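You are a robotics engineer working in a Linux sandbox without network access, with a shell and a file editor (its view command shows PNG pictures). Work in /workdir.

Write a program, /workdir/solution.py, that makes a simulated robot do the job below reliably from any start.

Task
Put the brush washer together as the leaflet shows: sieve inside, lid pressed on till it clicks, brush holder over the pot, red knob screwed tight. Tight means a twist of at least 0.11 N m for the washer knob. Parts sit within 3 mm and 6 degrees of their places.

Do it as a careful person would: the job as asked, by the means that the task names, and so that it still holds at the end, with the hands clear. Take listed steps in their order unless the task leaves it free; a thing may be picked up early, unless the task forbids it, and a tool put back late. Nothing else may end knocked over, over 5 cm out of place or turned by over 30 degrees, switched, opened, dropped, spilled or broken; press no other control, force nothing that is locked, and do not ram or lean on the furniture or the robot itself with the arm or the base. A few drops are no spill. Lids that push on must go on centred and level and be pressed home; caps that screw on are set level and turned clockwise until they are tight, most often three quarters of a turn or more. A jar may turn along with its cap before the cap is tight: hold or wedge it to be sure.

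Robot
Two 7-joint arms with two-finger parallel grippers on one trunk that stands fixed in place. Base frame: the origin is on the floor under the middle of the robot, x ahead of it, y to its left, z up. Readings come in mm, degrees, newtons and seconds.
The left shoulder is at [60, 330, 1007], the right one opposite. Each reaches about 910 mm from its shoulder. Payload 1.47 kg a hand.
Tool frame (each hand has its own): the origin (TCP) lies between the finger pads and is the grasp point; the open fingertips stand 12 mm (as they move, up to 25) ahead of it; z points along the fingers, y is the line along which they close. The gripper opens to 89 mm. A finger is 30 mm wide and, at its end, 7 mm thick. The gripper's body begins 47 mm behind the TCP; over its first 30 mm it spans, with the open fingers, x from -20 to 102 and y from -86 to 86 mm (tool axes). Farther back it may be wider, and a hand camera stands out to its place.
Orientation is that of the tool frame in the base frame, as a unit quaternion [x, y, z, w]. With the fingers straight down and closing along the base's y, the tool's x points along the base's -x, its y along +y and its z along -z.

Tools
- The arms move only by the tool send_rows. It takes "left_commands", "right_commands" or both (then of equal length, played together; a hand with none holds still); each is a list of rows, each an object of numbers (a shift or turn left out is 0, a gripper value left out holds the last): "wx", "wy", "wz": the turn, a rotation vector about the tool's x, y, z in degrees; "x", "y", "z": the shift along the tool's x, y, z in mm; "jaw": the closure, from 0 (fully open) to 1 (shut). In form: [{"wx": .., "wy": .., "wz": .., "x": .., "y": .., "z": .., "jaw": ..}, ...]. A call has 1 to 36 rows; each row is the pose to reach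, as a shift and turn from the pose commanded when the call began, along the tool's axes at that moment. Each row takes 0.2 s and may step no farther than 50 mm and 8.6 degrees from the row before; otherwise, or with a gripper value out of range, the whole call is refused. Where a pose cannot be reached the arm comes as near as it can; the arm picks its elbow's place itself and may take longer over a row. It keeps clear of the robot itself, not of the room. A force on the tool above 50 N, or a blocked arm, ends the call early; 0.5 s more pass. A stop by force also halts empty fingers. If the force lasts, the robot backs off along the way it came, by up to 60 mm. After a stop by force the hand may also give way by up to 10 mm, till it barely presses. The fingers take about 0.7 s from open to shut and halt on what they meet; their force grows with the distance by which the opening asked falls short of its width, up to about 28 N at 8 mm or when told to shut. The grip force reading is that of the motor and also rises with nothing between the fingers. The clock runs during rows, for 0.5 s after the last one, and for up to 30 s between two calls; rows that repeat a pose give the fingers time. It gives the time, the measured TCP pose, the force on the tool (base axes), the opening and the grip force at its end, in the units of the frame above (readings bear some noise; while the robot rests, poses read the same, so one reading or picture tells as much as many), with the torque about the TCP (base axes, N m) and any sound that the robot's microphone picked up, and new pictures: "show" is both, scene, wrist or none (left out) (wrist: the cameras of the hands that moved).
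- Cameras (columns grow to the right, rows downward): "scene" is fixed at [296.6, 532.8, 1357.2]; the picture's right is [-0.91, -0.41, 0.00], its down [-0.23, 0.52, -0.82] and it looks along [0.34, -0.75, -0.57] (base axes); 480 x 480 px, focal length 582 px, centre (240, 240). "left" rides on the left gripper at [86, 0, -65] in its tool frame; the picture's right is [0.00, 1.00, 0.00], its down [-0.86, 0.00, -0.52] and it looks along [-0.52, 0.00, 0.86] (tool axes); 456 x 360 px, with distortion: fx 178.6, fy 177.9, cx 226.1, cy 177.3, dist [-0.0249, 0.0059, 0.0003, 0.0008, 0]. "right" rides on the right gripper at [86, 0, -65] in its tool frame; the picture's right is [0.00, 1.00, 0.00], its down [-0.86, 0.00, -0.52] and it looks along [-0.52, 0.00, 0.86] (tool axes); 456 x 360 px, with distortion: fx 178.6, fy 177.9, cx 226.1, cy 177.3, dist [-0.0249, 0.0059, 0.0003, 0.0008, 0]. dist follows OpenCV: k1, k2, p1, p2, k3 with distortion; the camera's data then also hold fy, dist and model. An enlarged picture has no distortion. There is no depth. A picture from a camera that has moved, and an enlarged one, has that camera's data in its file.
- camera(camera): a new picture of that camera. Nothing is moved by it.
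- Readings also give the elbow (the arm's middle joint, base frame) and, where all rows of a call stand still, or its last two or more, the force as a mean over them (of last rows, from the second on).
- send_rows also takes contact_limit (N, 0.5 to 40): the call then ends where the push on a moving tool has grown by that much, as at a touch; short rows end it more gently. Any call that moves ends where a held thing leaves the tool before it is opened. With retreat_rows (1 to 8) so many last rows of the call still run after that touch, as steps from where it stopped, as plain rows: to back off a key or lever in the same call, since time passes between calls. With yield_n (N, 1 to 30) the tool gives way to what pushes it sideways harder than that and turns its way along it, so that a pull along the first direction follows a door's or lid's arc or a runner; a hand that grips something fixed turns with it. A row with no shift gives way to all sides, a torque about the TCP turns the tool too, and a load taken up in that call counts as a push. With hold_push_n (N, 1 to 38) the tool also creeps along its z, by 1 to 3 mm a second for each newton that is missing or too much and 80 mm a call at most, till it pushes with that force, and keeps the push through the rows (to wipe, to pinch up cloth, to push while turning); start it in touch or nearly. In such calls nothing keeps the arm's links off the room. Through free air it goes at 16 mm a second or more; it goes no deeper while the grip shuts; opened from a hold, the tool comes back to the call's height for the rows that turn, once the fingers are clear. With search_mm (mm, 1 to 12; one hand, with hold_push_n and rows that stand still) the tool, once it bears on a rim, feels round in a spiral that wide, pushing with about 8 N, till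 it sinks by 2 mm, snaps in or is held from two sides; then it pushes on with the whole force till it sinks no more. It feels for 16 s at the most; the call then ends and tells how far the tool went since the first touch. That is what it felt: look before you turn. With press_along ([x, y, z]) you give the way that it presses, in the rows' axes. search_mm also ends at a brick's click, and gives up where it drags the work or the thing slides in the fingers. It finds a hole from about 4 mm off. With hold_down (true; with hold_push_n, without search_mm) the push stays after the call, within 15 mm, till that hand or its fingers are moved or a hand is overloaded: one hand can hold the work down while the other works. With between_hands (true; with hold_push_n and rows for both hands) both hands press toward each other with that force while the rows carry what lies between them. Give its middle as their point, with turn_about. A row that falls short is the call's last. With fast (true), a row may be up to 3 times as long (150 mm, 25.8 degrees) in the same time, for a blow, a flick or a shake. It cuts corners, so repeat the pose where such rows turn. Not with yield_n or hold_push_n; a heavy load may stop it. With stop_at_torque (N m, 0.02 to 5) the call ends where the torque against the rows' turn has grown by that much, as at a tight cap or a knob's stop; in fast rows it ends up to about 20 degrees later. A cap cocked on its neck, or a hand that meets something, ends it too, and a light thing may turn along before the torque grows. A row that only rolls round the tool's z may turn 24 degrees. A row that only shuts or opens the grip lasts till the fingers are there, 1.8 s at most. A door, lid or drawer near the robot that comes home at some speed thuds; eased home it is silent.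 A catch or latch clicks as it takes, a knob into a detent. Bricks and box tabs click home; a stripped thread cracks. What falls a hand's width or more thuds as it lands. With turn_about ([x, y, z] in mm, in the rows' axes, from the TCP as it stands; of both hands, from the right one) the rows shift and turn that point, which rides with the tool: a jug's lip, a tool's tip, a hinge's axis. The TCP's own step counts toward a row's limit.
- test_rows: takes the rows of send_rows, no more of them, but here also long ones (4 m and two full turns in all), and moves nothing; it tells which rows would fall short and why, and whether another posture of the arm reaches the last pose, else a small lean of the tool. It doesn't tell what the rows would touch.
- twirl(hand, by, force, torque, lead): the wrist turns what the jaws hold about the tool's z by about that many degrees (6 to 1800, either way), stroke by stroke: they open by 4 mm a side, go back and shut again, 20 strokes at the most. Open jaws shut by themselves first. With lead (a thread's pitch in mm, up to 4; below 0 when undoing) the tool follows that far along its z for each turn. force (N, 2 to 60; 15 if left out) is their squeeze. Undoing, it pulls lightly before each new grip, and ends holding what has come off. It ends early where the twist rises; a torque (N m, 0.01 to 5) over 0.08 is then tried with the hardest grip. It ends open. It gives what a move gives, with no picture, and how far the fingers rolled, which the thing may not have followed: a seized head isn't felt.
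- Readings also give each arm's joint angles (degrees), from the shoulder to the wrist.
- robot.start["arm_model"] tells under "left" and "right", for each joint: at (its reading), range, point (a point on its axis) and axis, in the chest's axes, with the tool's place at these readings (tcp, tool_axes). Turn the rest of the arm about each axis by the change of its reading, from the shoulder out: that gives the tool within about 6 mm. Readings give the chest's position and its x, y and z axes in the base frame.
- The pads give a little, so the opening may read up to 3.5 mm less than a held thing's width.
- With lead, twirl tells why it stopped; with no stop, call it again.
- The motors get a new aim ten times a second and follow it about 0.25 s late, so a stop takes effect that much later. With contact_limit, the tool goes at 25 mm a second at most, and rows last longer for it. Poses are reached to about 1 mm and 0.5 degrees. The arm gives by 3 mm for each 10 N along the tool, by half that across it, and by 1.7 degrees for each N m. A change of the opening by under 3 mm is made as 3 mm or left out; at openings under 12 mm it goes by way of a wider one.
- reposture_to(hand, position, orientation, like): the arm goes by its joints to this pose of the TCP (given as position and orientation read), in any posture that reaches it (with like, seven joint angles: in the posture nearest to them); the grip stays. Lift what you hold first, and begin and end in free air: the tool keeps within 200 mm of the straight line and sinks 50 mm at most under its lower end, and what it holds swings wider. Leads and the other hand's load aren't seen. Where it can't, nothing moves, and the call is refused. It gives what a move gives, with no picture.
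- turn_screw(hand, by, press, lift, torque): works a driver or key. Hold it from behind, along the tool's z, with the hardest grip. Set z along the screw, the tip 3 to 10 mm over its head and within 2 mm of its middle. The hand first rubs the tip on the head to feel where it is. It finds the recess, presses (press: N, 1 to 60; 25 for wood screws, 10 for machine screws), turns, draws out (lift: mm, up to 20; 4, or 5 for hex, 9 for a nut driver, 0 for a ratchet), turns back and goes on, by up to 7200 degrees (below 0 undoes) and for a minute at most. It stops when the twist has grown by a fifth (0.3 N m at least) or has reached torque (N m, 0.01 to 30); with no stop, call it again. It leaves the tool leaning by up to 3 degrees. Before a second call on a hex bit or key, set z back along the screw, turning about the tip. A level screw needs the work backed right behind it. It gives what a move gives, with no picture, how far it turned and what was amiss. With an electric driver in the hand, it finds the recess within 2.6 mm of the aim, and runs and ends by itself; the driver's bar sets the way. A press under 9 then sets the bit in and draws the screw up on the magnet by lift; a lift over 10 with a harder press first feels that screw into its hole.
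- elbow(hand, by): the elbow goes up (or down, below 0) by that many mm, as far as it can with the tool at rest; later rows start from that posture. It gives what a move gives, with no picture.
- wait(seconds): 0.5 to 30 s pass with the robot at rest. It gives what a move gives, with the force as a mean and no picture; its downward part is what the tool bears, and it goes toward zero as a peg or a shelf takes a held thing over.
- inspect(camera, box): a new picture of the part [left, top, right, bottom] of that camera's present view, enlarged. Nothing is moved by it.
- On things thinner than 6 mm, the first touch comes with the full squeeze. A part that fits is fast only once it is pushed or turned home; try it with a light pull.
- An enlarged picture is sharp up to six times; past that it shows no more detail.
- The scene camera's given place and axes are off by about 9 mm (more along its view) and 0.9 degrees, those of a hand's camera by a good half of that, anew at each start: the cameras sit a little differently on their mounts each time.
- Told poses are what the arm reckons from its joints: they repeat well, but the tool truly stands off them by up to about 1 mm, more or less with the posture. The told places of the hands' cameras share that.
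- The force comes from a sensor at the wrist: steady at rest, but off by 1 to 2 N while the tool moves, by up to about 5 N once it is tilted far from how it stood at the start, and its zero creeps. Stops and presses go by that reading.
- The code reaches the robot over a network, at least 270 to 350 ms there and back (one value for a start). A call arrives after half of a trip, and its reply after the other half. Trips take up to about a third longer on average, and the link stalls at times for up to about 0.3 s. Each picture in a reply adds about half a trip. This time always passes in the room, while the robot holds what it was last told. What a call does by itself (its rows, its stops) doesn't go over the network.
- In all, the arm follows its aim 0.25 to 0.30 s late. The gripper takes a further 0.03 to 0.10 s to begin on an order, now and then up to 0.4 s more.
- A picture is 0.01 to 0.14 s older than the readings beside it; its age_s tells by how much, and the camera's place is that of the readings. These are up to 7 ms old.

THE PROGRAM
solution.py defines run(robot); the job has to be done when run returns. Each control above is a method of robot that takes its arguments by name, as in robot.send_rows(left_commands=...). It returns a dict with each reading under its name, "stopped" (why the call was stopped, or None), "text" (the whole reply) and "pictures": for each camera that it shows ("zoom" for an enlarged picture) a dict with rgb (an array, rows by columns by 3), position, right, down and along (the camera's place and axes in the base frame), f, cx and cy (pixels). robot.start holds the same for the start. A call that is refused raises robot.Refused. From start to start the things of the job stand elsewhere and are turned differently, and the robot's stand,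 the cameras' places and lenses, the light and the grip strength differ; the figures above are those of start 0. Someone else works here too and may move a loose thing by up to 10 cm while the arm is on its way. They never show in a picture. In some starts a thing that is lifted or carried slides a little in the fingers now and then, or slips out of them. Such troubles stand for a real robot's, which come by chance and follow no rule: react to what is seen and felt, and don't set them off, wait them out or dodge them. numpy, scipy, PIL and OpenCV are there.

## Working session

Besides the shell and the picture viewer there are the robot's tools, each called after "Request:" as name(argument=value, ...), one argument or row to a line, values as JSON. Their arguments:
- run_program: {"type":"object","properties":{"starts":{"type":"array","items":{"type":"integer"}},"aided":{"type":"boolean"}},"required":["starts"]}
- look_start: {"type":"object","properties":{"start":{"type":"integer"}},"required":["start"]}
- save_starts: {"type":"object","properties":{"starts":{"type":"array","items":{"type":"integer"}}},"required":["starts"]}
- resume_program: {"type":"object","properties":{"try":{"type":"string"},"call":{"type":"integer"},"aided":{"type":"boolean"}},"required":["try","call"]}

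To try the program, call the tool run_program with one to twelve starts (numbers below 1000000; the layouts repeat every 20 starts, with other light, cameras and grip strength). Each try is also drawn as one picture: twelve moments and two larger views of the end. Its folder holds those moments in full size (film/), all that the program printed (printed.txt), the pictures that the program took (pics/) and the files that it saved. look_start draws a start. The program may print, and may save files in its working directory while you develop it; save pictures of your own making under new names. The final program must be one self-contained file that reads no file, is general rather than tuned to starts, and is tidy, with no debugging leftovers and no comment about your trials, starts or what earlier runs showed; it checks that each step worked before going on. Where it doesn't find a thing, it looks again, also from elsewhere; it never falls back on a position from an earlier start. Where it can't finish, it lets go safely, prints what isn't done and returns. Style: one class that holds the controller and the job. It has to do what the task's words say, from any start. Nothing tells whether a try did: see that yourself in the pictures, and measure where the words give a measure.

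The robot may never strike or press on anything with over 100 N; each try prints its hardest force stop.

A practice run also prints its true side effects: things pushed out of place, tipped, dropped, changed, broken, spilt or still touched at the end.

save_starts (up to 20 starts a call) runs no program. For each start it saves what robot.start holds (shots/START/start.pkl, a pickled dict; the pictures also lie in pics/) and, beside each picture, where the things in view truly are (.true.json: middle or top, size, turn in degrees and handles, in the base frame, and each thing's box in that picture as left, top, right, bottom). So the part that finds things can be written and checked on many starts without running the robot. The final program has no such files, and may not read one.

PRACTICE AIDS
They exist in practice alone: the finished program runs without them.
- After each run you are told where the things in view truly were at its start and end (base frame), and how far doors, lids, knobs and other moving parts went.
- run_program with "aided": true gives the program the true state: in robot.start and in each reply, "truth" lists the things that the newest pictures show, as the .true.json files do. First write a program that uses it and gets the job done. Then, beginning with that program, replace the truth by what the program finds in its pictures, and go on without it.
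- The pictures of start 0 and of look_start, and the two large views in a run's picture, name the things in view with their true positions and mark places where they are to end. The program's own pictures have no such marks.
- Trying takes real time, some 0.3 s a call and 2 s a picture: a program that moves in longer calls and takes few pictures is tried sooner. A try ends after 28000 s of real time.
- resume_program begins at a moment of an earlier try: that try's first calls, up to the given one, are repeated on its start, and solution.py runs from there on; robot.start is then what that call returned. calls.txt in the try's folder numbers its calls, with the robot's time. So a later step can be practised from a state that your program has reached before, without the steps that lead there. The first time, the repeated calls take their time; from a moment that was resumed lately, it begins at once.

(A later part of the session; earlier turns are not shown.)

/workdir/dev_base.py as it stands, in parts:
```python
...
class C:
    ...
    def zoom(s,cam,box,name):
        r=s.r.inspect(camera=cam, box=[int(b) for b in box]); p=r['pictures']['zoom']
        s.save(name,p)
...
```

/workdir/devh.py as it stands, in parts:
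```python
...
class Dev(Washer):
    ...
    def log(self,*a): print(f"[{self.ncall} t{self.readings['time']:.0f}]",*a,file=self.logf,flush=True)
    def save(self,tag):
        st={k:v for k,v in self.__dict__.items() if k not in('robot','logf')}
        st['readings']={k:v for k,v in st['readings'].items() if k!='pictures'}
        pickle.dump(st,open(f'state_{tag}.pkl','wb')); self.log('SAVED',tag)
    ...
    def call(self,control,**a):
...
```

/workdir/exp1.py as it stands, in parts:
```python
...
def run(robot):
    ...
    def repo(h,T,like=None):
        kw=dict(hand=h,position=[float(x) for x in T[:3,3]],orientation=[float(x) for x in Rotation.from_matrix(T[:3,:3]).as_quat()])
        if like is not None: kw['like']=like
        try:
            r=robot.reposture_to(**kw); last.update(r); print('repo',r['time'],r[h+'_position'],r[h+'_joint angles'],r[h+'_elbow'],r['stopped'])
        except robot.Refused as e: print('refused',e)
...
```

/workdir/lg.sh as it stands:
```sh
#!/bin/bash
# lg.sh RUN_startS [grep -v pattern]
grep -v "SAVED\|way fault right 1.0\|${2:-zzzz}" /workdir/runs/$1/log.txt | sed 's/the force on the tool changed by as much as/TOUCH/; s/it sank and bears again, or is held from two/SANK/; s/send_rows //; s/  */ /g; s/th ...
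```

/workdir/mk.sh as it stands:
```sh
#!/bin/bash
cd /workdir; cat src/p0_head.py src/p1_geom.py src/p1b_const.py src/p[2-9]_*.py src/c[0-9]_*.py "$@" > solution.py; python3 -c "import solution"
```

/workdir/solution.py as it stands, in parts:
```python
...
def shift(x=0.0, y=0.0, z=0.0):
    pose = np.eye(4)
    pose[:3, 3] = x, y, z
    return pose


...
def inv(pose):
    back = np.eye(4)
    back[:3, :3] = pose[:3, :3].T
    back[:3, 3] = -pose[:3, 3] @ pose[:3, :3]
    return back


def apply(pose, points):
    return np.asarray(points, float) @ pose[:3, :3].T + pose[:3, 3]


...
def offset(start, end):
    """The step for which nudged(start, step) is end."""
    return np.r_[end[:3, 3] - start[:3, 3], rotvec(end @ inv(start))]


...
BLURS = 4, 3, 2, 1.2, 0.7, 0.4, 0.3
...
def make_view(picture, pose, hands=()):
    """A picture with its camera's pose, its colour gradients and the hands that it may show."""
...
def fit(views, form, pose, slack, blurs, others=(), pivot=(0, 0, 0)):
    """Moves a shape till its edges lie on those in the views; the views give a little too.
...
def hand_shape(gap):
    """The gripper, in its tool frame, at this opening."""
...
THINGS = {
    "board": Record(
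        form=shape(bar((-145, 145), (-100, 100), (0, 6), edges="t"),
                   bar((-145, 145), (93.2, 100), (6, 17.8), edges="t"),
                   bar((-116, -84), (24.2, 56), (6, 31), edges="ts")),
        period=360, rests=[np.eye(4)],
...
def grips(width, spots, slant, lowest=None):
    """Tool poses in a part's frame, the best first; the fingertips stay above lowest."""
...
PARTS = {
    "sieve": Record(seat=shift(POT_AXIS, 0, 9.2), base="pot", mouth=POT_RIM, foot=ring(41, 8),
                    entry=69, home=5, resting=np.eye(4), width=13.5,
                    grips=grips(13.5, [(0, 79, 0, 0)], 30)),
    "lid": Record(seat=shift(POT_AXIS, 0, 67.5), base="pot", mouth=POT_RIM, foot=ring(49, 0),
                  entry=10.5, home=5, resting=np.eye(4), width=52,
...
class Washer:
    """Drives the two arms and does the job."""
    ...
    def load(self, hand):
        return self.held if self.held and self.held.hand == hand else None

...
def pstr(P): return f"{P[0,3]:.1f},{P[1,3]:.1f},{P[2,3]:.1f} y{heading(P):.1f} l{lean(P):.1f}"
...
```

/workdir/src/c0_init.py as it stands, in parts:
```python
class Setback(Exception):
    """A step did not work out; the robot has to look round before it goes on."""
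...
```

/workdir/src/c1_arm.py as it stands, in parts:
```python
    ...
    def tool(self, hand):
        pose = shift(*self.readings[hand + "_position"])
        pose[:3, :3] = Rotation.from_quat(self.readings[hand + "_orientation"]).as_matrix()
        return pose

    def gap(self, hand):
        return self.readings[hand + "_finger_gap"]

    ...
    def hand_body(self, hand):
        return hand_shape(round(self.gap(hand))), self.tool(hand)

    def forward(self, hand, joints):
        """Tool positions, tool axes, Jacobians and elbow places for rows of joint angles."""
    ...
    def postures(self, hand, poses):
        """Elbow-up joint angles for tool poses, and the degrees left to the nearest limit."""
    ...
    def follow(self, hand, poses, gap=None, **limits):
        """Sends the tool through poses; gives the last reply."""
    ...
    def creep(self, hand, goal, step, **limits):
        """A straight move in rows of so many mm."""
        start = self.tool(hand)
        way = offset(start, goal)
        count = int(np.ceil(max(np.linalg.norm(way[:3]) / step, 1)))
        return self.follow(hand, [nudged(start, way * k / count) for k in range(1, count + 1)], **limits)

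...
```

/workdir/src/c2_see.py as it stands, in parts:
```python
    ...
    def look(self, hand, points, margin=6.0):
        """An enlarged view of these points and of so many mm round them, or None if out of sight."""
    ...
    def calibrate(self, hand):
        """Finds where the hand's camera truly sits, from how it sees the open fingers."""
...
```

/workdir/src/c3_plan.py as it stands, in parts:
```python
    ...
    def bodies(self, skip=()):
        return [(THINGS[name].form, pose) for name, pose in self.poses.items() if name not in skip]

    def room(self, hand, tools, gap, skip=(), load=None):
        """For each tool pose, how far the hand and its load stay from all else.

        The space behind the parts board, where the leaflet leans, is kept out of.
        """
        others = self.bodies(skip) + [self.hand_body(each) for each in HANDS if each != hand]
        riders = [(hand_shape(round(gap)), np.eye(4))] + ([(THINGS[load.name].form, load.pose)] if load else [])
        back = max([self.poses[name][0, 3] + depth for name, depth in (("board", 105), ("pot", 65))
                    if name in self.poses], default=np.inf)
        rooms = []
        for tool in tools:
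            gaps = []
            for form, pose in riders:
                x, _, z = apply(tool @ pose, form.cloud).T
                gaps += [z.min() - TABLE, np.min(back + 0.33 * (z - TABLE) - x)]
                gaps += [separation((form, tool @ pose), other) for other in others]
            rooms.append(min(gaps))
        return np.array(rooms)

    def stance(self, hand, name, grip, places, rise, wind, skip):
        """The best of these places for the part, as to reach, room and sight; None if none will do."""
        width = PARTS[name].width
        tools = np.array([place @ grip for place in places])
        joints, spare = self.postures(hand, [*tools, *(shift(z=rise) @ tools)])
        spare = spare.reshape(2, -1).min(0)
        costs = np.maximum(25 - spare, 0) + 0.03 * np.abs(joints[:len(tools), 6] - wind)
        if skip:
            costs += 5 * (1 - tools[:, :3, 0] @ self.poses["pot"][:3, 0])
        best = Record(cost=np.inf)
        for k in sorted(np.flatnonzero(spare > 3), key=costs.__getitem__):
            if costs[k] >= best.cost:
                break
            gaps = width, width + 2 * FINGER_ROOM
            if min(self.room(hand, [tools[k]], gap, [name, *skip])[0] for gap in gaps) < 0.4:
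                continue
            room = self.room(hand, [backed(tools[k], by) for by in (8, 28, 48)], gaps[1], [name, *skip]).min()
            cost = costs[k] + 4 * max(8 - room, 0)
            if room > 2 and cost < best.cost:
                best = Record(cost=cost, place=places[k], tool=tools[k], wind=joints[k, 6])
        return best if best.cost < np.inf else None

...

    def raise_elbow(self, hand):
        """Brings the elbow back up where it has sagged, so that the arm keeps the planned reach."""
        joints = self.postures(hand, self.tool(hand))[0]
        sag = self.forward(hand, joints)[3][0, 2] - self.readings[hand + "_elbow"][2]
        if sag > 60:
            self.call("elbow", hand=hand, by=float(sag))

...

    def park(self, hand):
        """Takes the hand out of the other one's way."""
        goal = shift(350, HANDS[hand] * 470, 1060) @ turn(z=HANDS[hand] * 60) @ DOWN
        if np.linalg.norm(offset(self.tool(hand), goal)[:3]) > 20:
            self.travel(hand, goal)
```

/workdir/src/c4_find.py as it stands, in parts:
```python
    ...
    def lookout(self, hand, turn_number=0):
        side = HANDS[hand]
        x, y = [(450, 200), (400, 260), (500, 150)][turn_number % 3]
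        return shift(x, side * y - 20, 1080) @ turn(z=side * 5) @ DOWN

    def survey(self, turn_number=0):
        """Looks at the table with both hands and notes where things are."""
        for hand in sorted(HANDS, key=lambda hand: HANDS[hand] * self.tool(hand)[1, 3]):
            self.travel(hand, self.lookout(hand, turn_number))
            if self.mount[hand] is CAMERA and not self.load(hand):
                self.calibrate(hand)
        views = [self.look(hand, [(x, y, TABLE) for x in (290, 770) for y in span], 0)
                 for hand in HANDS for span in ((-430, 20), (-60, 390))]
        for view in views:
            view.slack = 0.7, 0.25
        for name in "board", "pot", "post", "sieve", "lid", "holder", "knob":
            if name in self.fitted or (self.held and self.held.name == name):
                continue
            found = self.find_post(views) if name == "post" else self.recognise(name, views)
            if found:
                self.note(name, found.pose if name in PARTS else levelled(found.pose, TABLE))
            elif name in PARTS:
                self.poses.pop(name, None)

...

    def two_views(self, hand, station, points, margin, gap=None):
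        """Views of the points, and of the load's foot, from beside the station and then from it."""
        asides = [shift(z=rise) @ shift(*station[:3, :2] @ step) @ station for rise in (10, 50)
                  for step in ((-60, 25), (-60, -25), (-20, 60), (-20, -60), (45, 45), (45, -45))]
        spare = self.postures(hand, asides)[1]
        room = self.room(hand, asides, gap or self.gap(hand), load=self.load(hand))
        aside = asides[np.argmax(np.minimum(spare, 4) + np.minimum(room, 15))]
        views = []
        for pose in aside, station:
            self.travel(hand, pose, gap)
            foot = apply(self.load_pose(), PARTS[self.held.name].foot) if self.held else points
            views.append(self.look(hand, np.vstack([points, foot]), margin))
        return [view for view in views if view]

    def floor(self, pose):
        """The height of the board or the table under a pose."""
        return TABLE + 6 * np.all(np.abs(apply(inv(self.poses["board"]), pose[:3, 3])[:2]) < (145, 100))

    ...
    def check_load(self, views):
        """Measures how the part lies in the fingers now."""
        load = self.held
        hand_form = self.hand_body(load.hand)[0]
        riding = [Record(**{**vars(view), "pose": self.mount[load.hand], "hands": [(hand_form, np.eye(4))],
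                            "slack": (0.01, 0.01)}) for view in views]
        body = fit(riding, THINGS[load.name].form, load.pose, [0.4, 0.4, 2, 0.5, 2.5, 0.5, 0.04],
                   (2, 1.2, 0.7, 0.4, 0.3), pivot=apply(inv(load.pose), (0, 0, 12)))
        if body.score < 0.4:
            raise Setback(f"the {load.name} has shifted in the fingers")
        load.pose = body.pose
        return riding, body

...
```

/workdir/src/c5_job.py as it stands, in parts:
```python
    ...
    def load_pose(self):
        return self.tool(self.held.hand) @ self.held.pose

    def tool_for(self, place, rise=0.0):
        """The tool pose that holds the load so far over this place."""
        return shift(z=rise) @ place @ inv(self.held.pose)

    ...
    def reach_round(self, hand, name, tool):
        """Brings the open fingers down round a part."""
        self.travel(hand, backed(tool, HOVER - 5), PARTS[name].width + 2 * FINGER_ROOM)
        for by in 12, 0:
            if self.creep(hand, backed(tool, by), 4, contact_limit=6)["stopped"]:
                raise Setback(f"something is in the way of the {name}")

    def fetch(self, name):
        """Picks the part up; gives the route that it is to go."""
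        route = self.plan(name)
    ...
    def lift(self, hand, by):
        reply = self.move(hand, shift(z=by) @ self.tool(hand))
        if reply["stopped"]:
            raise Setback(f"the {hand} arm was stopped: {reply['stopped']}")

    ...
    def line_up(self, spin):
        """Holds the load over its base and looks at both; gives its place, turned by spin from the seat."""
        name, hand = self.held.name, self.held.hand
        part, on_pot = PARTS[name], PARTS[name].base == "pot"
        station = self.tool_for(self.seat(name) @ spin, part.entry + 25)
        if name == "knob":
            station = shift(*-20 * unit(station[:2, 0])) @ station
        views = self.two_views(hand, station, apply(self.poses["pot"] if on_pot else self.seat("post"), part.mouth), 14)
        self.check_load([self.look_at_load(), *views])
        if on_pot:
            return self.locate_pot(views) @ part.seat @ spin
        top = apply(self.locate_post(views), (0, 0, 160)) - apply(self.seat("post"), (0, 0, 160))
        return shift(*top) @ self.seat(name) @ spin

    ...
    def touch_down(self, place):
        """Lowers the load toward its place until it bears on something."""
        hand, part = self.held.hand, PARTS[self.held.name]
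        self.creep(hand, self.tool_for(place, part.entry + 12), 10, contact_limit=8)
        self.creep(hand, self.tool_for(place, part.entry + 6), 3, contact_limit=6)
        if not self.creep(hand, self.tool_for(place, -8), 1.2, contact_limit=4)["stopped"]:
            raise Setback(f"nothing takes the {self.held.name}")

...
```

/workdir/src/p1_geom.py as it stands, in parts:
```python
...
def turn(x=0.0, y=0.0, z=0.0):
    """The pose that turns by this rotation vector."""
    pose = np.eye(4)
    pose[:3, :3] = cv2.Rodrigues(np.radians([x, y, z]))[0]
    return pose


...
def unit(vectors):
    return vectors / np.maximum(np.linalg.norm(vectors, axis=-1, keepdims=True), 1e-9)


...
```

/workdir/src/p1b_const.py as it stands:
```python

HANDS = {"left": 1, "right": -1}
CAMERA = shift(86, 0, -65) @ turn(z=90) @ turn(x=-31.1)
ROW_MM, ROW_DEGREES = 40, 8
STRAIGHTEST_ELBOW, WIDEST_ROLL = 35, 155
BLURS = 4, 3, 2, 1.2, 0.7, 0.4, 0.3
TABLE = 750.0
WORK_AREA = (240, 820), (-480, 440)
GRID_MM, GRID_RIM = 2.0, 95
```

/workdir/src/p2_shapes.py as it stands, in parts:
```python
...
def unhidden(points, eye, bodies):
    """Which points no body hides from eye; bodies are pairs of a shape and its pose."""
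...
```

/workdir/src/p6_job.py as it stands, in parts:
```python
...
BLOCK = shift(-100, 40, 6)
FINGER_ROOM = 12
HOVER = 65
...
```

```bash
cd /workdir && ./lg.sh 019_start8 | sed -n '1,40p'; ls runs/019_start8 runs/019_start8/pics | tr '\n' ' ' | cut -c1-1500; cat runs/019_start8/calls.txt | sed -n '40,80p' | cut -c1-150
```

```text
[4 t8] call elbow right ['by 63 -> [13.9, -396.1, 1293.0] [40.3, -24.7, -23.0, 119.6, -9.2, 83.5, -159.8]'] F [-0.1, 0.1, -0.1] at 416.0,-260.4,1083.2 y-179.9 l179.7 gap 88.7
[11 t10] survey board 529.8,138.3,750.0 y-96.1 l0.0 | pot 519.8,-184.5,750.0 y-179.4 l0.0 | post 581.1,234.4,755.9 y-96.7 l0.2 | sieve 569.7,147.3,756.0 y-0.0 l0.4 | lid 475.9,4.1,754.6 y-0.3 l0.3 | h
[11 t10] plan sieve right cost 13 take 569.1,147.7,840.2 y-179.9 l170.2 put 535.0,-183.9,843.4 y150.6 l170.0 0.5s
[16 t30] measure sieve f1 score 0.86 n318 571.3,148.4,756.7 y0.0 l0.4 moved [ 1.6 1.1 0.6 0.2 -0.6 0. ] ERR [-0.04 0.43 0.68] yaw -0.0 tilt 0
[16 t30] pin sieve f2 score 0.86 n318 571.1,148.4,756.2 y-0.1 l0.3 moved [-0.2 0.1 0.2 -0.1 -0.3 -0.1] ERR [-0.1 0.48 0.24] yaw -0.0 tilt 0
[16 t30] plan sieve right cost 12 take 569.8,148.8,840.4 y164.9 l169.7 put 535.0,-183.9,843.4 y150.6 l170.0 1.1s
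[26 t48] held f3 score 0.79 n398 moved [ 1.17 -0.04 -0.37 0.17 0.26 -0.02] ERR [-0.8 0.19 0.4 ] yaw -0.0 tilt 0
[26 t48] pin pot f4 score 0.81 n333 519.3,-183.8,750.1 y-179.6 l0.1 moved [-0.5 0.7 0.1 -0.1 0. -0.2] ERR [-0.73 0.3 0.14] yaw -0.6 tilt 0
[32 t69] call right TOUCH F [0.2, 0.1, 0.8] at 535.1,-183.5,843.5 y150.9 l170.0 gap 13.6 h 0.1
[32 t69] INSERT sieve True h -0.0 [-0.11 0.17 -0.03 0.02 0.07 0.22]
[38 t76] pin pot f5 score 0.86 n544 519.3,-184.0,750.0 y-179.6 l0.1 moved [ 0. -0.2 -0. -0.1 0. -0.1] ERR [-0.71 0.08 -0.03] yaw -0.6 tilt 0
[38 t76] pin sieve f6 score 0.81 n150 534.5,-183.4,759.6 y-29.7 l0.4 moved [-0.7 0.5 0.4 -0.1 0.4 -0. ] ERR [-1.14 0.63 0.57] yaw 0.0 tilt 0
[38 t76] ASSEMBLY sieve [-0.67 0.51 0.37] 0.4
[38 t76] plan lid right cost 2 take 476.0,4.2,790.7 y164.7 l179.7 put 535.3,-183.9,853.5 y135.4 l180.0 2.7s
[42 t84] measure lid f7 score 0.90 n434 475.6,4.7,756.2 y-0.3 l0.2 moved [-0.4 0.6 1.6 0.1 -0.3 0. ] ERR [-0.49 0.73 0.74] yaw -0.0 tilt 0
[42 t84] pin lid f8 score 0.90 n434 475.5,4.7,756.1 y-0.3 l0.1 moved [-0.1 0.1 0.1 -0.1 -0.1 0. ] ERR [-0.54 0.76 0.62] yaw 0.0 tilt 0
[42 t84] plan lid right cost 2 take 475.4,4.8,792.2 y164.7 l179.9 put 535.3,-183.9,853.5 y135.4 l180.0 3.1s
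[52 t103] SETBACK the lid has shifted in the fingers joints [42.2, 10.9, -26.1, 118.4, 5.6, 51.3, -122.5] [12.6, -35.7, -28.0, 129.0, -15.8, 83.8, -129.1]
[53 t105] call wait right F [0.0, -0.1, -0.4] at 535.6,-184.7,889.2 y135.6 l179.4 gap 51.2 h 35.0
[60 t116] survey board 528.3,137.0,750.0 y-96.0 l0.0 | pot 520.0,-184.9,750.0 y-179.6 l0.0 | post 582.6,235.1,755.8 y-94.2 l0.3 | holder 436.2,192.5,757.1 y-85.1 l6.8 | knob 586.2,73.3,752.7 y-0.6 l1.
[65 t129] SETBACK the lid has shifted in the fingers joints [48.0, 11.9, -32.3, 117.8, 7.6, 52.2, -124.2] [35.4, -26.0, -16.1, 122.1, -6.9, 83.1, -153.3]
[66 t132] call wait right F [0.0, -0.2, -0.5] at 536.0,-184.2,890.0 y135.8 l179.7 gap 51.2 h 35.8
[73 t139] survey board 530.3,138.7,750.0 y-96.1 l0.0 | pot 519.1,-184.1,750.0 y-179.3 l0.0 | post 583.4,236.2,755.8 y-95.1 l0.5 | holder 435.2,193.2,755.8 y-85.0 l3.9 | knob 585.4,74.4,750.9 y-0.2 l2.
[78 t152] SETBACK the lid has shifted in the fingers joints [50.7, 12.8, -35.3, 117.3, 9.1, 52.7, -125.6] [38.7, 0.9, -14.5, 97.3, 0.4, 81.8, -150.8]
[79 t155] call wait right F [0.1, -0.2, -0.3] at 536.1,-183.5,889.0 y136.1 l179.7 gap 51.2 h 34.8
[86 t162] survey board 529.3,138.0,750.0 y-96.1 l0.0 | pot 518.9,-184.1,750.0 y-179.0 l0.0 | post 580.1,234.2,756.0 y-96.1 l0.3 | holder 435.8,192.8,755.7 y-85.0 l5.8 | knob 585.2,74.0,751.8 y-1.1 l2.
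[91 t174] SETBACK the lid has shifted in the fingers joints [56.6, 13.3, -41.5, 117.7, 10.8, 52.6, -126.9] [37.6, -12.1, -14.5, 111.0, -3.2, 80.7, -151.1]
[92 t177] call wait right F [0.0, -0.1, -0.3] at 535.3,-183.3,889.9 y136.3 l179.8 gap 51.2 h 35.7
[99 t186] survey board 527.8,137.4,750.0 y-96.0 l0.0 | pot 518.9,-184.5,750.0 y-179.6 l0.0 | post 579.9,235.2,756.0 y-93.0 l0.5 | holder 435.4,193.1,757.0 y-85.0 l6.4 | knob 585.2,73.6,752.2 y-3.5 l2.
[104 t201] SETBACK the lid has shifted in the fingers joints [65.8, 15.5, -51.5, 118.0, 15.0, 52.8, -129.3] [37.8, -26.0, -17.7, 121.8, -7.9, 83.4, -152.4]
[105 t203] call wait right F [0.0, 0.0, -0.4] at 535.4,-183.9,889.5 y135.6 l179.6 gap 51.2 h 35.3
[112 t213] survey board 530.6,138.4,750.0 y-96.1 l0.0 | pot 519.2,-184.5,750.0 y-179.3 l0.0 | post 582.1,234.2,756.0 y-98.0 l0.1 | holder 435.6,192.8,754.7 y-84.9 l4.3 | knob 585.7,73.8,750.8 y0.3 l1.
[117 t224] SETBACK the lid has shifted in the fingers joints [70.4, 17.5, -57.0, 117.6, 18.6, 54.0, -132.4] [40.9, 0.8, -16.8, 97.5, 0.5, 81.6, -150.9]
[118 t227] call wait right F [-0.1, -0.3, -0.3] at 534.6,-184.7,889.7 y136.0 l179.6 gap 51.2 h 35.5
[121 t234] call right the held thing left the tool; the commanded {'heard': 'thud'} F [0.0, 0.0, 0.0] at 449.3,-219.3,1080.1 y175.0 l179.7 gap 0.0 h 225.9
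[121 t234] SETBACK the right arm was stopped: stopped in row 9 (right hand): the held thing left the tool; the commanded pose is now the measured one joints [79.2, -25.8, -50.2, 112.8, -19.9, 84.5, -1
[122 t236] call wait right {'heard': 'thud'} F [0.0, 0.0, -0.2] at 449.3,-219.3,1079.9 y175.0 l179.7 gap 0.0 h 225.7
[128 t242] survey board 528.4,136.7,750.0 y-96.1 l0.0 | pot 519.8,-184.3,750.0 y-179.6 l0.0 | post 580.5,233.5,755.9 y-93.6 l0.5 | holder 436.1,192.1,756.9 y-85.2 l6.9 | knob 586.0,72.8,752.7 y-0.9 l1
[128 t242] SETBACK the lid, the board or the pot is not to be seen joints [69.5, -40.5, -42.0, 122.2, -25.8, 90.0, -139.9] [39.8, -26.2, -19.2, 121.9, -8.5, 83.3, -151.5]
[134 t256] survey board 530.4,138.5,750.0 y-96.2 l0.0 | pot 519.1,-184.5,750.0 y-179.3 l0.0 | post 582.6,234.9,756.0 y-107.1 l0.3 | holder 435.4,193.2,754.2 y-85.0 l4.2 | knob 585.4,73.8,750.9 y0.4 l1
runs/019_start8: calls.txt f001_sieve.jpg f002_sieve.jpg f003_held.jpg f004_pot.jpg f005_pot.jpg f006_sieve.jpg f007_lid.jpg f008_lid.jpg film film.png log.txt pics printed.txt solution.py state_before_lid.pkl state_before_sieve.pkl  runs/019_start8/pics: 000_left.json 000_left.png 000_right.json 000_right.png 000_scene.json 000_scene.png 003_zoom.json 003_zoom.png 008_zoom.json 008_zoom.png 009_zoom.json 009_zoom.png 010_zoom.json 010_zoom.png 012_zoom.json 012_zoom.png 013_zoom.json 013_zoom.png 017_zoom.json 017_zoom.png 020_zoom.json 020_zoom.png 029_zoom.json 029_zoom.png 032_zoom.json 032_zoom.png 033_zoom.json 033_zoom.png 047_zoom.json 047_zoom.png 049_zoom.json 049_zoom.png 052_zoom.json 052_zoom.png 054_zoom.json 054_zoom.png 064_zoom.json 064_zoom.png 066_zoom.json 066_zoom.png 067_zoom.json 067_zoom.png 074_zoom.json 074_zoom.png 075_zoom.json 075_zoom.png 076_zoom.json 076_zoom.png 077_zoom.json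 077_zoom.png 080_zoom.json 080_zoom.png 082_zoom.json 082_zoom.png 083_zoom.json 083_zoom.png 089_zoom.json 089_zoom.png 090_zoom.json 090_zoom.png 091_zoom.json 091_zoom.png 092_zoom.json 092_zoom.png 095_zoom.json 095_zoom.png 097_zoom.json 097_zoom.png 098_zoom.json 098_zoom.png 104_zoom.json 104_zoom.png 105_zoom.json 105_zoom.png 106_zoom.json 106_zoom.png 107_zoom.json 107_zoom.png 110_zoom.json 110_zoom.png 112_zoom.json 112_zoom.png 113_zoom.json 113_zoom.png 119_zoom.json 119_zoom.png 120_zoom.json 120_zoom.png 121_zoom.json 121_zoom.png 122_zoom.json 122_zoom.pn
40 82.5 s inspect
41 84.1 s send_rows
42 84.5 s inspect
43 89.1 s send_rows
44 92.5 s send_rows
45 94.2 s send_rows
46 96.4 s send_rows
47 97.7 s send_rows
48 100.8 s send_rows
49 101.1 s inspect
50 102.6 s send_rows
51 103.0 s inspect
52 103.6 s inspect
53 105.2 s wait
54 106.7 s send_rows
55 110.6 s send_rows
56 115.5 s send_rows
57 115.9 s inspect
58 116.5 s inspect
59 117.0 s inspect
60 117.6 s inspect
61 127.2 s send_rows
62 127.6 s inspect
63 129.2 s send_rows
64 129.5 s inspect
65 130.1 s inspect
66 131.7 s wait
67 133.1 s send_rows
68 136.8 s send_rows
69 139.2 s send_rows
70 139.6 s inspect
71 140.2 s inspect
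72 140.8 s inspect
73 141.3 s inspect
74 149.7 s send_rows
75 150.1 s inspect
76 152.5 s send_rows
77 152.9 s inspect
78 153.4 s inspect
79 155.1 s wait
80 156.4 s send_rows
```

```bash
cd /workdir && ls runs/019_start8/pics/*zoom.png | head -20 | tr '\n' ' '; python3 - <<'E'
from PIL import Image
import glob
fs=sorted(glob.glob('runs/019_start8/pics/*zoom.png'))
ims=[Image.open(f).rotate(180) for f in fs[13:16]]+[Image.open(f) for f in glob.glob('runs/019_start15/f022*')]
W=Image.new('RGB',(1368,720))
for k,i in enumerate(ims[:3]): W.paste(i,(456*k,0))
W.paste(ims[3],(0,360)); W.save('v/a.png')
print(fs[13:16])
E
```

```text
runs/019_start8/pics/003_zoom.png runs/019_start8/pics/008_zoom.png runs/019_start8/pics/009_zoom.png runs/019_start8/pics/010_zoom.png runs/019_start8/pics/012_zoom.png runs/019_start8/pics/013_zoom.png runs/019_start8/pics/017_zoom.png runs/019_start8/pics/020_zoom.png runs/019_start8/pics/029_zoom.png runs/019_start8/pics/032_zoom.png runs/019_start8/pics/033_zoom.png runs/019_start8/pics/047_zoom.png runs/019_start8/pics/049_zoom.png runs/019_start8/pics/052_zoom.png runs/019_start8/pics/054_zoom.png runs/019_start8/pics/064_zoom.png runs/019_start8/pics/066_zoom.png runs/019_start8/pics/067_zoom.png runs/019_start8/pics/074_zoom.png runs/019_start8/pics/075_zoom.png ['runs/019_start8/pics/052_zoom.png', 'runs/019_start8/pics/054_zoom.png', 'runs/019_start8/pics/064_zoom.png']
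```

View /workdir/v/a.png

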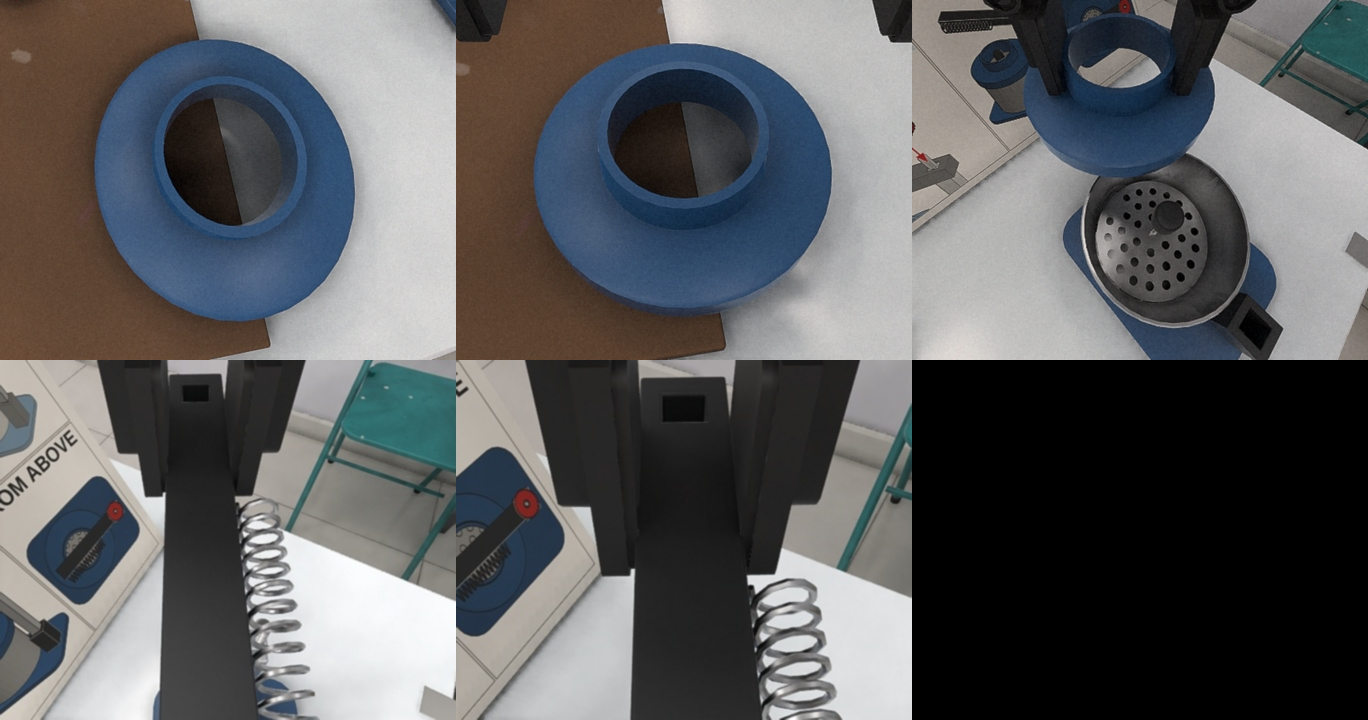

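```bash
cd /workdir && cat > t_slide.py <<'E'
import pickle,json,glob,sys
import solution
from solution import *
from PIL import Image
np.set_printoptions(precision=2,suppress=True,linewidth=170)
st=pickle.load(open('runs/019_start8/state_before_lid.pkl','rb'))
mount=st['mount']['right']
vs=[]
for n in '064','066','067':
    j=json.load(open(f'runs/019_start8/pics/{n}_zoom.json')); j['rgb']=np.array(Image.open(f'runs/019_start8/pics/{n}_zoom.png').convert('RGB'))
    v=make_view(j,mount,[(hand_shape(51),np.eye(4))]); v.slack=(.01,.01); vs.append(v)
g=inv(PARTS['lid'].grips[0].pose); print(g)
for dz in 0,4,8,12:
  for blurs in (2,1.2,.7,.4,.3),BLURS:
    G=shift(z=dz)@g
    b=fit(vs,THINGS['lid'].form,G,[2, 0.4, 3, 0.5, 4, 0.5, 0.04],blurs,pivot=apply(inv(G),(0,0,12)))
    print(dz,len(blurs),round(b.score,2),offset(g,b.pose),b.stretch)
E
python3 t_slide.py; W=260 ./lg.sh 019_start3 "pin \|measure\|held f" | sed -n '1,28p'
```

```text
[[-1.    0.   -0.    0.  ]
 [ 0.    1.    0.    0.  ]
 [ 0.    0.   -1.   36.04]
 [ 0.    0.    0.    1.  ]]
0 5 0.33 [3.29 0.04 0.07 0.12 1.28 0.  ] -0.06775997156198146
0 7 0.55 [-0.14 -0.08  6.96  0.26 -0.11  0.  ] -0.007071438539451791
4 5 0.55 [-0.16 -0.08  6.98  0.25 -0.12  0.  ] -0.006728349848510324
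4 7 0.55 [-0.16 -0.08  6.98  0.25 -0.12  0.  ] -0.006739455742726891
8 5 0.55 [-0.19 -0.08  7.    0.25 -0.13  0.  ] -0.006337278795390776
8 7 0.55 [-0.19 -0.08  7.    0.25 -0.13  0.  ] -0.00638876389706859
12 5 0.55 [-0.21 -0.08  7.03  0.25 -0.14  0.  ] -0.005997943270562814
12 7 0.55 [-0.21 -0.08  7.03  0.25 -0.14  0.  ] -0.005945050603362122
[10 t6] survey board 470.1,34.8,750.0 y-87.6 l0.0 | pot 485.6,-266.2,750.0 y-80.7 l0.0 | post 506.0,137.6,756.2 y-89.0 l0.2 | sieve 508.4,49.1,757.0 y-0.0 l0.1 | lid 440.1,-58.0,754.5 y-0.0 l0.1 | holder 397.2,98.2,755.2 y88.8 l3.0 | knob 537.3,-61.8,751.0 y-0
[10 t6] plan sieve right cost 7 take 508.2,49.0,841.3 y135.0 l179.9 put 483.0,-250.4,843.5 y-65.7 l180.0 0.5s
[15 t23] plan sieve right cost 7 take 507.7,49.8,840.3 y167.8 l179.8 put 483.0,-250.4,843.5 y-65.7 l180.0 1.1s
[24 t45] call elbow right ['by 119 -> [30.1, -274.0, 1298.0] [152.8, 17.8, -137.5, 133.9, 13.4, 59.8, 72.5]'] F [-0.1, -0.2, -0.1] at 436.1,-207.5,946.0 y-65.3 l179.7 gap 13.6 h 102.8
[33 t67] call right TOUCH F [-0.6, -0.2, 0.6] at 484.8,-250.0,844.2 y-65.9 l179.8 gap 13.6 h 0.3
[33 t67] INSERT sieve True h 0.2 [ 0.19 0.95 0.17 0.22 0.08 -0.08]
[39 t73] ASSEMBLY sieve [0.88 0.75 0.38] 0.6
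[39 t73] plan lid right cost 1 take 440.1,-58.0,790.6 y-30.0 l179.9 put 484.6,-250.8,853.5 y-65.9 l180.0 1.6s
[43 t80] plan lid right cost 0 take 440.1,-57.2,792.5 y-43.8 l179.9 put 484.6,-250.8,853.5 y-65.9 l180.0 3.3s
[56 t107] call right TOUCH F [-0.3, 0.4, 0.5] at 484.3,-250.2,855.6 y-66.3 l179.6 gap 51.6 h 1.6
[57 t111] call right {'heard': 'snap'} ['push 12'] F [-7.2, 0.1, 12.7] at 484.3,-249.9,854.4 y-66.2 l179.7 gap 51.6 h 0.4
[58 t114] call right ['push 1'] F [-0.7, 3.0, 0.4] at 484.2,-249.9,854.4 y-66.1 l179.7 gap 51.6 h 0.4
[58 t114] SNAP lid True h 0.3 [-0.1 0.69 0.33 -0.18 -0. 0.12]
[64 t120] ASSEMBLY lid [-0.23 0.25 0.54] 0.2
[64 t120] plan post right cost 2 take 506.6,137.5,884.5 y1.0 l179.8 put 495.6,-319.6,886.2 y-80.8 l180.0 0.3s
[68 t127] plan post right cost 2 take 506.5,138.2,884.3 y3.9 l179.7 put 495.6,-319.6,886.2 y-80.8 l180.0 0.3s
[81 t150] call right TOUCH F [-0.2, -0.2, -0.4] at 495.8,-319.7,927.7 y-81.2 l179.7 gap 12.0 h 39.9
[82 t170] call right ['the right went: [-5.9, -1.3, -0.8]', 'push 8'] F [5.9, 0.4, 6.9] at 490.0,-321.1,887.3 y-82.5 l178.9 gap 12.0 h -0.5
[82 t170] INSERT post True h -0.6 [-3.77 -1.23 -0.62 -0.16 -1.09 -1.25]
[88 t177] ASSEMBLY post [-0.12 -1.01 0.79] 0.5
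[88 t177] plan holder right cost 7 take 398.1,128.3,781.9 y88.8 l179.8 put 489.2,-300.3,924.8 y-82.7 l180.0 1.9s
[93 t188] plan holder right cost 5 take 398.0,128.7,783.1 y88.8 l180.0 put 489.2,-300.3,924.8 y-82.7 l180.0 1.4s
[94 t191] call elbow right ['by 150 -> [341.0, -300.0, 1099.8] [175.4, -71.1, -92.5, 97.8, -71.7, 85.2, 3.3]'] F [-0.1, 0.2, 0.5] at 401.4,121.4,848.4 y88.7 l179.8 gap 42.0
[99 t198] SETBACK the fingers missed the holder joints [175.5, -75.0, -92.6, 98.2, -75.7, 85.3, 5.0] [10.7, -35.9, -26.8, 129.9, -15.3, 83.1, -129.7]
[101 t201] call elbow right ['by 135 -> [329.9, -298.8, 1128.9] [175.5, -65.0, -92.0, 95.5, -65.5, 85.6, 1.9]'] F [-0.2, -0.1, 0.3] at 403.9,121.8,890.7 y87.7 l179.6 gap 42.0
[102 t203] SETBACK the right arm fell short joints [175.5, -62.4, -92.9, 94.9, -62.9, 84.9, 0.9] [10.7, -35.9, -26.8, 129.9, -15.3, 83.1, -129.7]
[104 t206] call elbow right ['by 107 -> [313.0, -298.1, 1159.8] [175.3, -57.8, -93.6, 93.8, -58.4, 84.2, -0.5]'] F [-0.5, 0.5, 0.3] at 405.5,120.6,925.1 y87.2 l179.2 gap 42.0
[105 t208] SETBACK the right arm fell short joints [175.3, -60.1, -89.3, 91.6, -60.5, 89.1, -0.1] [10.7, -35.9, -26.8, 129.9, -15.3, 83.1, -129.7]
```

```bash
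cd /workdir && cat > t_k.py <<'E'
import pickle,glob
from solution import *
st=pickle.load(open('runs/019_start17/state_before_tighten.pkl','rb'))
w=Washer.__new__(Washer); w.__dict__.update(st)
print([r for r in w.start['arm_model']['right']['range']])
print({n:pstr(p) for n,p in w.poses.items()})
E
python3 t_k.py; W=230 ./lg.sh 019_start17 | tail -n 24 | head -12; sed -n 1,40p runs/019_start6/printed.txt | cut -c1-200 | head -8
```

```text
[[-175.0, 175.0], [-116.0, 118.0], [-175.0, 175.0], [-3.0, 181.0], [-175.0, 175.0], [-95.0, 178.0], [-175.0, 175.0]]
{'board': '629.2,119.3,750.0 y-94.0 l0.0', 'pot': '638.8,-140.8,750.0 y121.7 l0.0', 'sieve': '647.2,-154.9,761.4 y-73.3 l0.7', 'lid': '647.7,-154.5,818.0 y-43.3 l0.0', 'post': '611.4,-95.1,757.6 y122.5 l0.6', 'holder': '637.2,-138.3,892.0 y121.7 l8.2', 'knob': '611.7,-96.3,915.8 y1.7 l2.9'}
[114 t239] ASSEMBLY holder [ 0.46 -1. 1.17] 8.2
[114 t239] plan knob left cost 38 take 692.6,-5.3,788.9 y-164.4 l161.0 put 610.1,-94.0,944.5 y-178.1 l160.0 3.5s
[118 t250] measure knob f25 score 0.79 n188 689.7,-6.4,756.3 y-0.0 l2.5 moved [-2.5 0.1 1.9 2. 1.9 -0.1] ERR [-0.01 -0.37 0.31] yaw -0.0 tilt 0
[118 t250] pin knob f26 score 0.72 n188 690.8,-6.4,755.8 y-0.0 l0.1 moved [ 1.1 0. -0.2 -0. 0.1 -0. ] ERR [ 0.79 -0.35 -0.17] yaw 0.0 tilt 0
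[118 t250] plan knob left cost 29 take 691.2,-6.4,789.3 y-165.3 l162.3 put 610.1,-94.0,943.0 y-178.1 l160.0 2.8s
[128 t269] held f27 score 0.80 n264 moved [-0.47 -0.12 0.06 0.56 -1.3 -0.16] ERR [0.22 0.22 0.38] yaw 0.0 tilt 2
[128 t269] pin post f28 score 0.94 n83 611.0,-94.4,757.6 y122.7 l0.6 moved [-0.3 -1.8 0.2 0.7 0.1 0.4] ERR [ 0.07 -0.26 -0.4 ] yaw 0.7 tilt 1
[131 t278] call left TOUCH F [-0.5, 0.0, 0.5] at 611.6,-96.3,948.9 y-178.0 l161.2 gap 25.7 h 6.2
[131 t278] INSERT knob True h 6.6 [ 0.19 0.01 6.58 0.12 -0.22 0.26]
[137 t285] pin pot f29 score 0.81 n461 638.0,-140.2,750.1 y121.9 l0.0 moved [-0.6 -0.2 0.1 -0. 0. 0. ] ERR [-1.04 -0.21 0.05] yaw -0.1 tilt 0
[137 t285] pin knob f30 score 0.88 n188 610.7,-95.9,915.8 y1.9 l2.9 moved [ 1.3 -1.6 -0.2 -0.4 2.9 -0. ] ERR [ 0.02 0.19 -0.17] yaw -0.0 tilt 1
[137 t285] ASSEMBLY knob [ 1.3 -1.57 5.84] 2.9
Looking again: the right arm was stopped: stopped in row 8 (right hand): the held thing left the tool; the commanded pose is now the measured one.
Looking again: the sieve, the board or the pot is not to be seen.
Looking again: the sieve, the board or the pot is not to be seen.
Looking again: the sieve, the board or the pot is not to be seen.
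Looking again: the sieve, the board or the pot is not to be seen.
Looking again: the sieve, the board or the pot is not to be seen.
Looking again: the sieve, the board or the pot is not to be seen.
Looking again: the sieve, the board or the pot is not to be seen.
```

```bash
cd /workdir && rm -rf src_old && cp -r src src_old && python3 - <<'E'
import re
def sub(f,a,b,cnt=1):
    s=open(f).read(); assert a in s,(f,a); open(f,'w').write(s.replace(a,b,cnt))
f='src/c3_plan.py'
sub(f,'''        """For each tool pose, how far the hand and its load stay from all else.

        The space behind the parts board, where the leaflet leans, is kept out of.
        """
        others = self.bodies(skip) + [self.hand_body(each) for each in HANDS if each != hand]
''','''        """For each tool pose, how far the hand and its load stay from all that is not skipped.

        The space behind the parts board, where the leaflet leans, is kept out of.
        """
        others = self.bodies(skip) + [self.hand_body(each) for each in HANDS if each not in (hand, *skip)]
''')
sub(f,'''        best = Record(cost=np.inf)
        for k in sorted(np.flatnonzero(spare > 3)''','''        best, skip = Record(cost=np.inf), [name, *skip, *HANDS]
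        for k in sorted(np.flatnonzero(spare > 3)''')
sub(f,"gap, [name, *skip])[0] for gap in gaps)","gap, skip)[0] for gap in gaps)")
sub(f,"gaps[1], [name, *skip]).min()","gaps[1], skip).min()")
s=open(f).read()
a=s.index('    def raise_elbow'); b=s.index('    def park')
s=s[:a]+'''    def straighten(self, hand):
        """Brings the arm back to the elbow-up posture that the plans reckon with."""
        joints = np.array(self.readings[hand + "_joint angles"])
        wanted = self.postures(hand, self.tool(hand))[0]
        sag = self.forward(hand, wanted)[3][0, 2] - self.readings[hand + "_elbow"][2]
        if abs(joints[2] - wanted[0, 2]) < MOST_TWIST:
            if sag > 60:
                self.call("elbow", hand=hand, by=float(sag))
            return
        places, axes = self.forward(hand, np.linspace(joints, wanted[0], 15))[:2]
        swept = np.tile(np.eye(4), (len(places), 1, 1))
        swept[:, :3, :3], swept[:, :3, 3] = axes, places
        for rise in range(0, 200, 40):
            if self.room(hand, shift(z=rise) @ swept, self.gap(hand), load=self.load(hand)).min() > 25:
                break
        self.lift(hand, rise)
        self.call("reposture_to", hand=hand, position=self.readings[hand + "_position"],
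                  orientation=self.readings[hand + "_orientation"],
                  like=self.postures(hand, self.tool(hand))[0][0].tolist())

    def near(self, hand, goal, mm):
        miss = offset(self.tool(hand), goal)
        return np.linalg.norm(miss[:3]) < mm and np.linalg.norm(miss[3:]) < 3

    def travel(self, hand, goal, gap=None):
        """Takes the hand to the goal round the known things."""
        for _ in range(2):
            self.straighten(hand)
            way = self.way(hand, goal, max(self.gap(hand), gap or 0))
            reply = self.follow(hand, way.poses, gap)
            if reply["stopped"]:
                raise Setback(f"the {hand} arm was stopped: {reply['stopped']}")
            if self.near(hand, goal, 12):
                return
        raise Setback(f"the {hand} arm fell short")

'''+s[b:]
open(f,'w').write(s)
sub('src/p1b_const.py',"STRAIGHTEST_ELBOW, WIDEST_ROLL = 35, 155","STRAIGHTEST_ELBOW, WIDEST_ROLL, MOST_TWIST = 35, 155, 62")

f='src/c4_find.py'
s=open(f).read()
a=s.index('    def two_views'); b=s.index('    def floor')
s=s[:a]+'''    def in_sight(self, hand, tool, points, gap):
        """The share of the points that the hand's camera would see from this tool pose."""
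        camera, load = tool @ self.mount[hand], self.load(hand)
        riders = [(hand_shape(round(gap)), tool)]
        if load:
            riders.append((THINGS[load.name].form, tool @ load.pose))
        local = apply(inv(camera), points)
        inside = np.all(np.abs(local[:, :2]) < local[:, 2:] * (1.1, 0.9), axis=1)
        return np.mean(inside & unhidden(points, camera[:3, 3], riders))

    def two_views(self, hand, station, points, margin, gap=None):
        """Views of the points, and of the load's foot, from two places; the last is near the station."""
        poses = np.array([shift(z=rise) @ shift(*station[:3, :2] @ step) @ station
                          for rise in (0, 40) for step in SIDESTEPS])
        opening = gap or self.gap(hand)
        merits = (np.minimum(self.postures(hand, poses)[1], 4)
                  + np.minimum(self.room(hand, poses, opening, load=self.load(hand)), 12)
                  + [20 * self.in_sight(hand, pose, points, opening) for pose in poses])
        places = poses[:, :3, 3]
        last = np.argmax(merits - 0.1 * np.linalg.norm(places - places[0], axis=1))
        first = np.argmax(merits + 0.3 * np.minimum(np.linalg.norm((places - places[last])[:, :2], axis=1), 60)
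                          - 0.02 * places[:, 2])
        views = []
        for pose in poses[[first, last]]:
            self.travel(hand, pose, gap)
            foot = apply(self.load_pose(), PARTS[self.held.name].foot) if self.held else points
            views.append(self.look(hand, np.vstack([points, foot]), margin))
        return [view for view in views if view]

'''+s[b:]
open(f,'w').write(s)
sub('src/p6_job.py',"FINGER_ROOM = 12","SIDESTEPS = [(0, 0), (-20, 0), (0, 35), (0, -35), (-60, 25), (-60, -25), (-20, 60), (-20, -60),\n             (45, 45), (45, -45)]\nFINGER_ROOM = 12")
sub(f,'''        body = fit(riding, THINGS[load.name].form, load.pose, [0.4, 0.4, 2, 0.5, 2.5, 0.5, 0.04],
                   (2, 1.2, 0.7, 0.4, 0.3), pivot=apply(inv(load.pose), (0, 0, 12)))
        if body.score < 0.4:
''','''        pivot, trials = apply(inv(load.pose), (0, 0, 12)), []
        for slide in SLIDES:
            guess = shift(z=12) @ slide @ shift(z=-12) @ load.pose
            trials.append(fit(riding, THINGS[load.name].form, guess, [1, 0.4, 2, 0.5, 2.5, 0.5, 0.04],
                              BLURS[2:], pivot=pivot))
            if len(trials) == 3 and max(trial.score for trial in trials) > 0.7:
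                break
        body = max(trials, key=lambda trial: trial.score)
        if body.score < 0.4:
''')
sub('src/p6_job.py',"FINGER_ROOM = 12","SLIDES = [shift(x, 0, z) @ turn(y=tilt) for tilt in (0, -8, 8) for x in (0, -5, 5) for z in (0, 5, 10)]\nFINGER_ROOM = 12")
sub(f,'''        for hand in sorted(HANDS, key=lambda hand: HANDS[hand] * self.tool(hand)[1, 3]):
            self.travel(hand, self.lookout(hand, turn_number))
            if self.mount[hand] is CAMERA and not self.load(hand):
                self.calibrate(hand)
''','''        for hand in [] if self.held else sorted(HANDS, key=lambda hand: HANDS[hand] * self.tool(hand)[1, 3]):
            self.travel(hand, self.lookout(hand, turn_number))
            if self.mount[hand] is CAMERA:
                self.calibrate(hand)
''')
sub(f,'''        for view in views:
            view.slack = 0.7, 0.25
        for name in "board", "pot", "post", "sieve", "lid", "holder", "knob":
            if name in self.fitted or (self.held and self.held.name == name):
                continue
''','''        views = [view for view in views if view]
        for view in views:
            view.slack = 0.7, 0.25
        for name in ["pot"] if self.held else ["board", "pot", "post", "sieve", "lid", "holder", "knob"]:
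            if name in self.fitted:
                continue
''')
f='src/c5_job.py'
sub(f,'''        if name == "knob":
            station = shift(*-20 * unit(station[:2, 0])) @ station
''','')
sub(f,'''                raise Setback(f"something is in the way of the {name}")
''','''                raise Setback(f"something is in the way of the {name}")
        if not self.near(hand, tool, 3):
            raise Setback(f"the {hand} arm fell short")
''')
sub(f,'''        self.creep(hand, self.tool_for(place, part.entry + 12), 10, contact_limit=8)
''','''        self.travel(hand, self.tool_for(place, part.entry + 22))
        self.creep(hand, self.tool_for(place, part.entry + 12), 10, contact_limit=8)
''')
E
./mk.sh devh.py e5.py && cat > sm.py <<'E'
"""sm.py RUN : one short report per try"""
import sys,glob,re
for d in sorted(glob.glob(f'runs/{sys.argv[1]}_*'),key=lambda d:int(d.split('start')[-1])):
    try: L=open(d+'/log.txt').read().split('\n')
    except FileNotFoundError: print(d,open(d+'/printed.txt').read()[:600]); continue
    out=[]
    for l in L:
        if any(k in l for k in('SETBACK','CRASH','END ','RELAY','reposture','left the tool','thud','False h','DROP')):
            l=re.sub(r' joints .*','',l); l=re.sub(r'F \[.*?\] ','',l); l=re.sub(r'; the commanded.*?( at |$)',r'\1',l); l=re.sub(r'stopped in row.*','',l)
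            out.append(re.sub(' +',' ',l)[:130])
        m=re.match(r'(\[.*?\]) held f\d+ score (\S+) n\d+ moved \[(.*?)\]',l)
        if m:
            v=[float(x) for x in m[3].split()]
            if max(map(abs,v))>3 or float(m[2])<.6: out.append(f'{m[1]} held {m[2]} {[round(x,1) for x in v]}')
    print(d[5:],*(out if len(out)<11 else out[:8]+['...']+out[-2:]),sep='\n   ')
E
```

```text
(no output)
```

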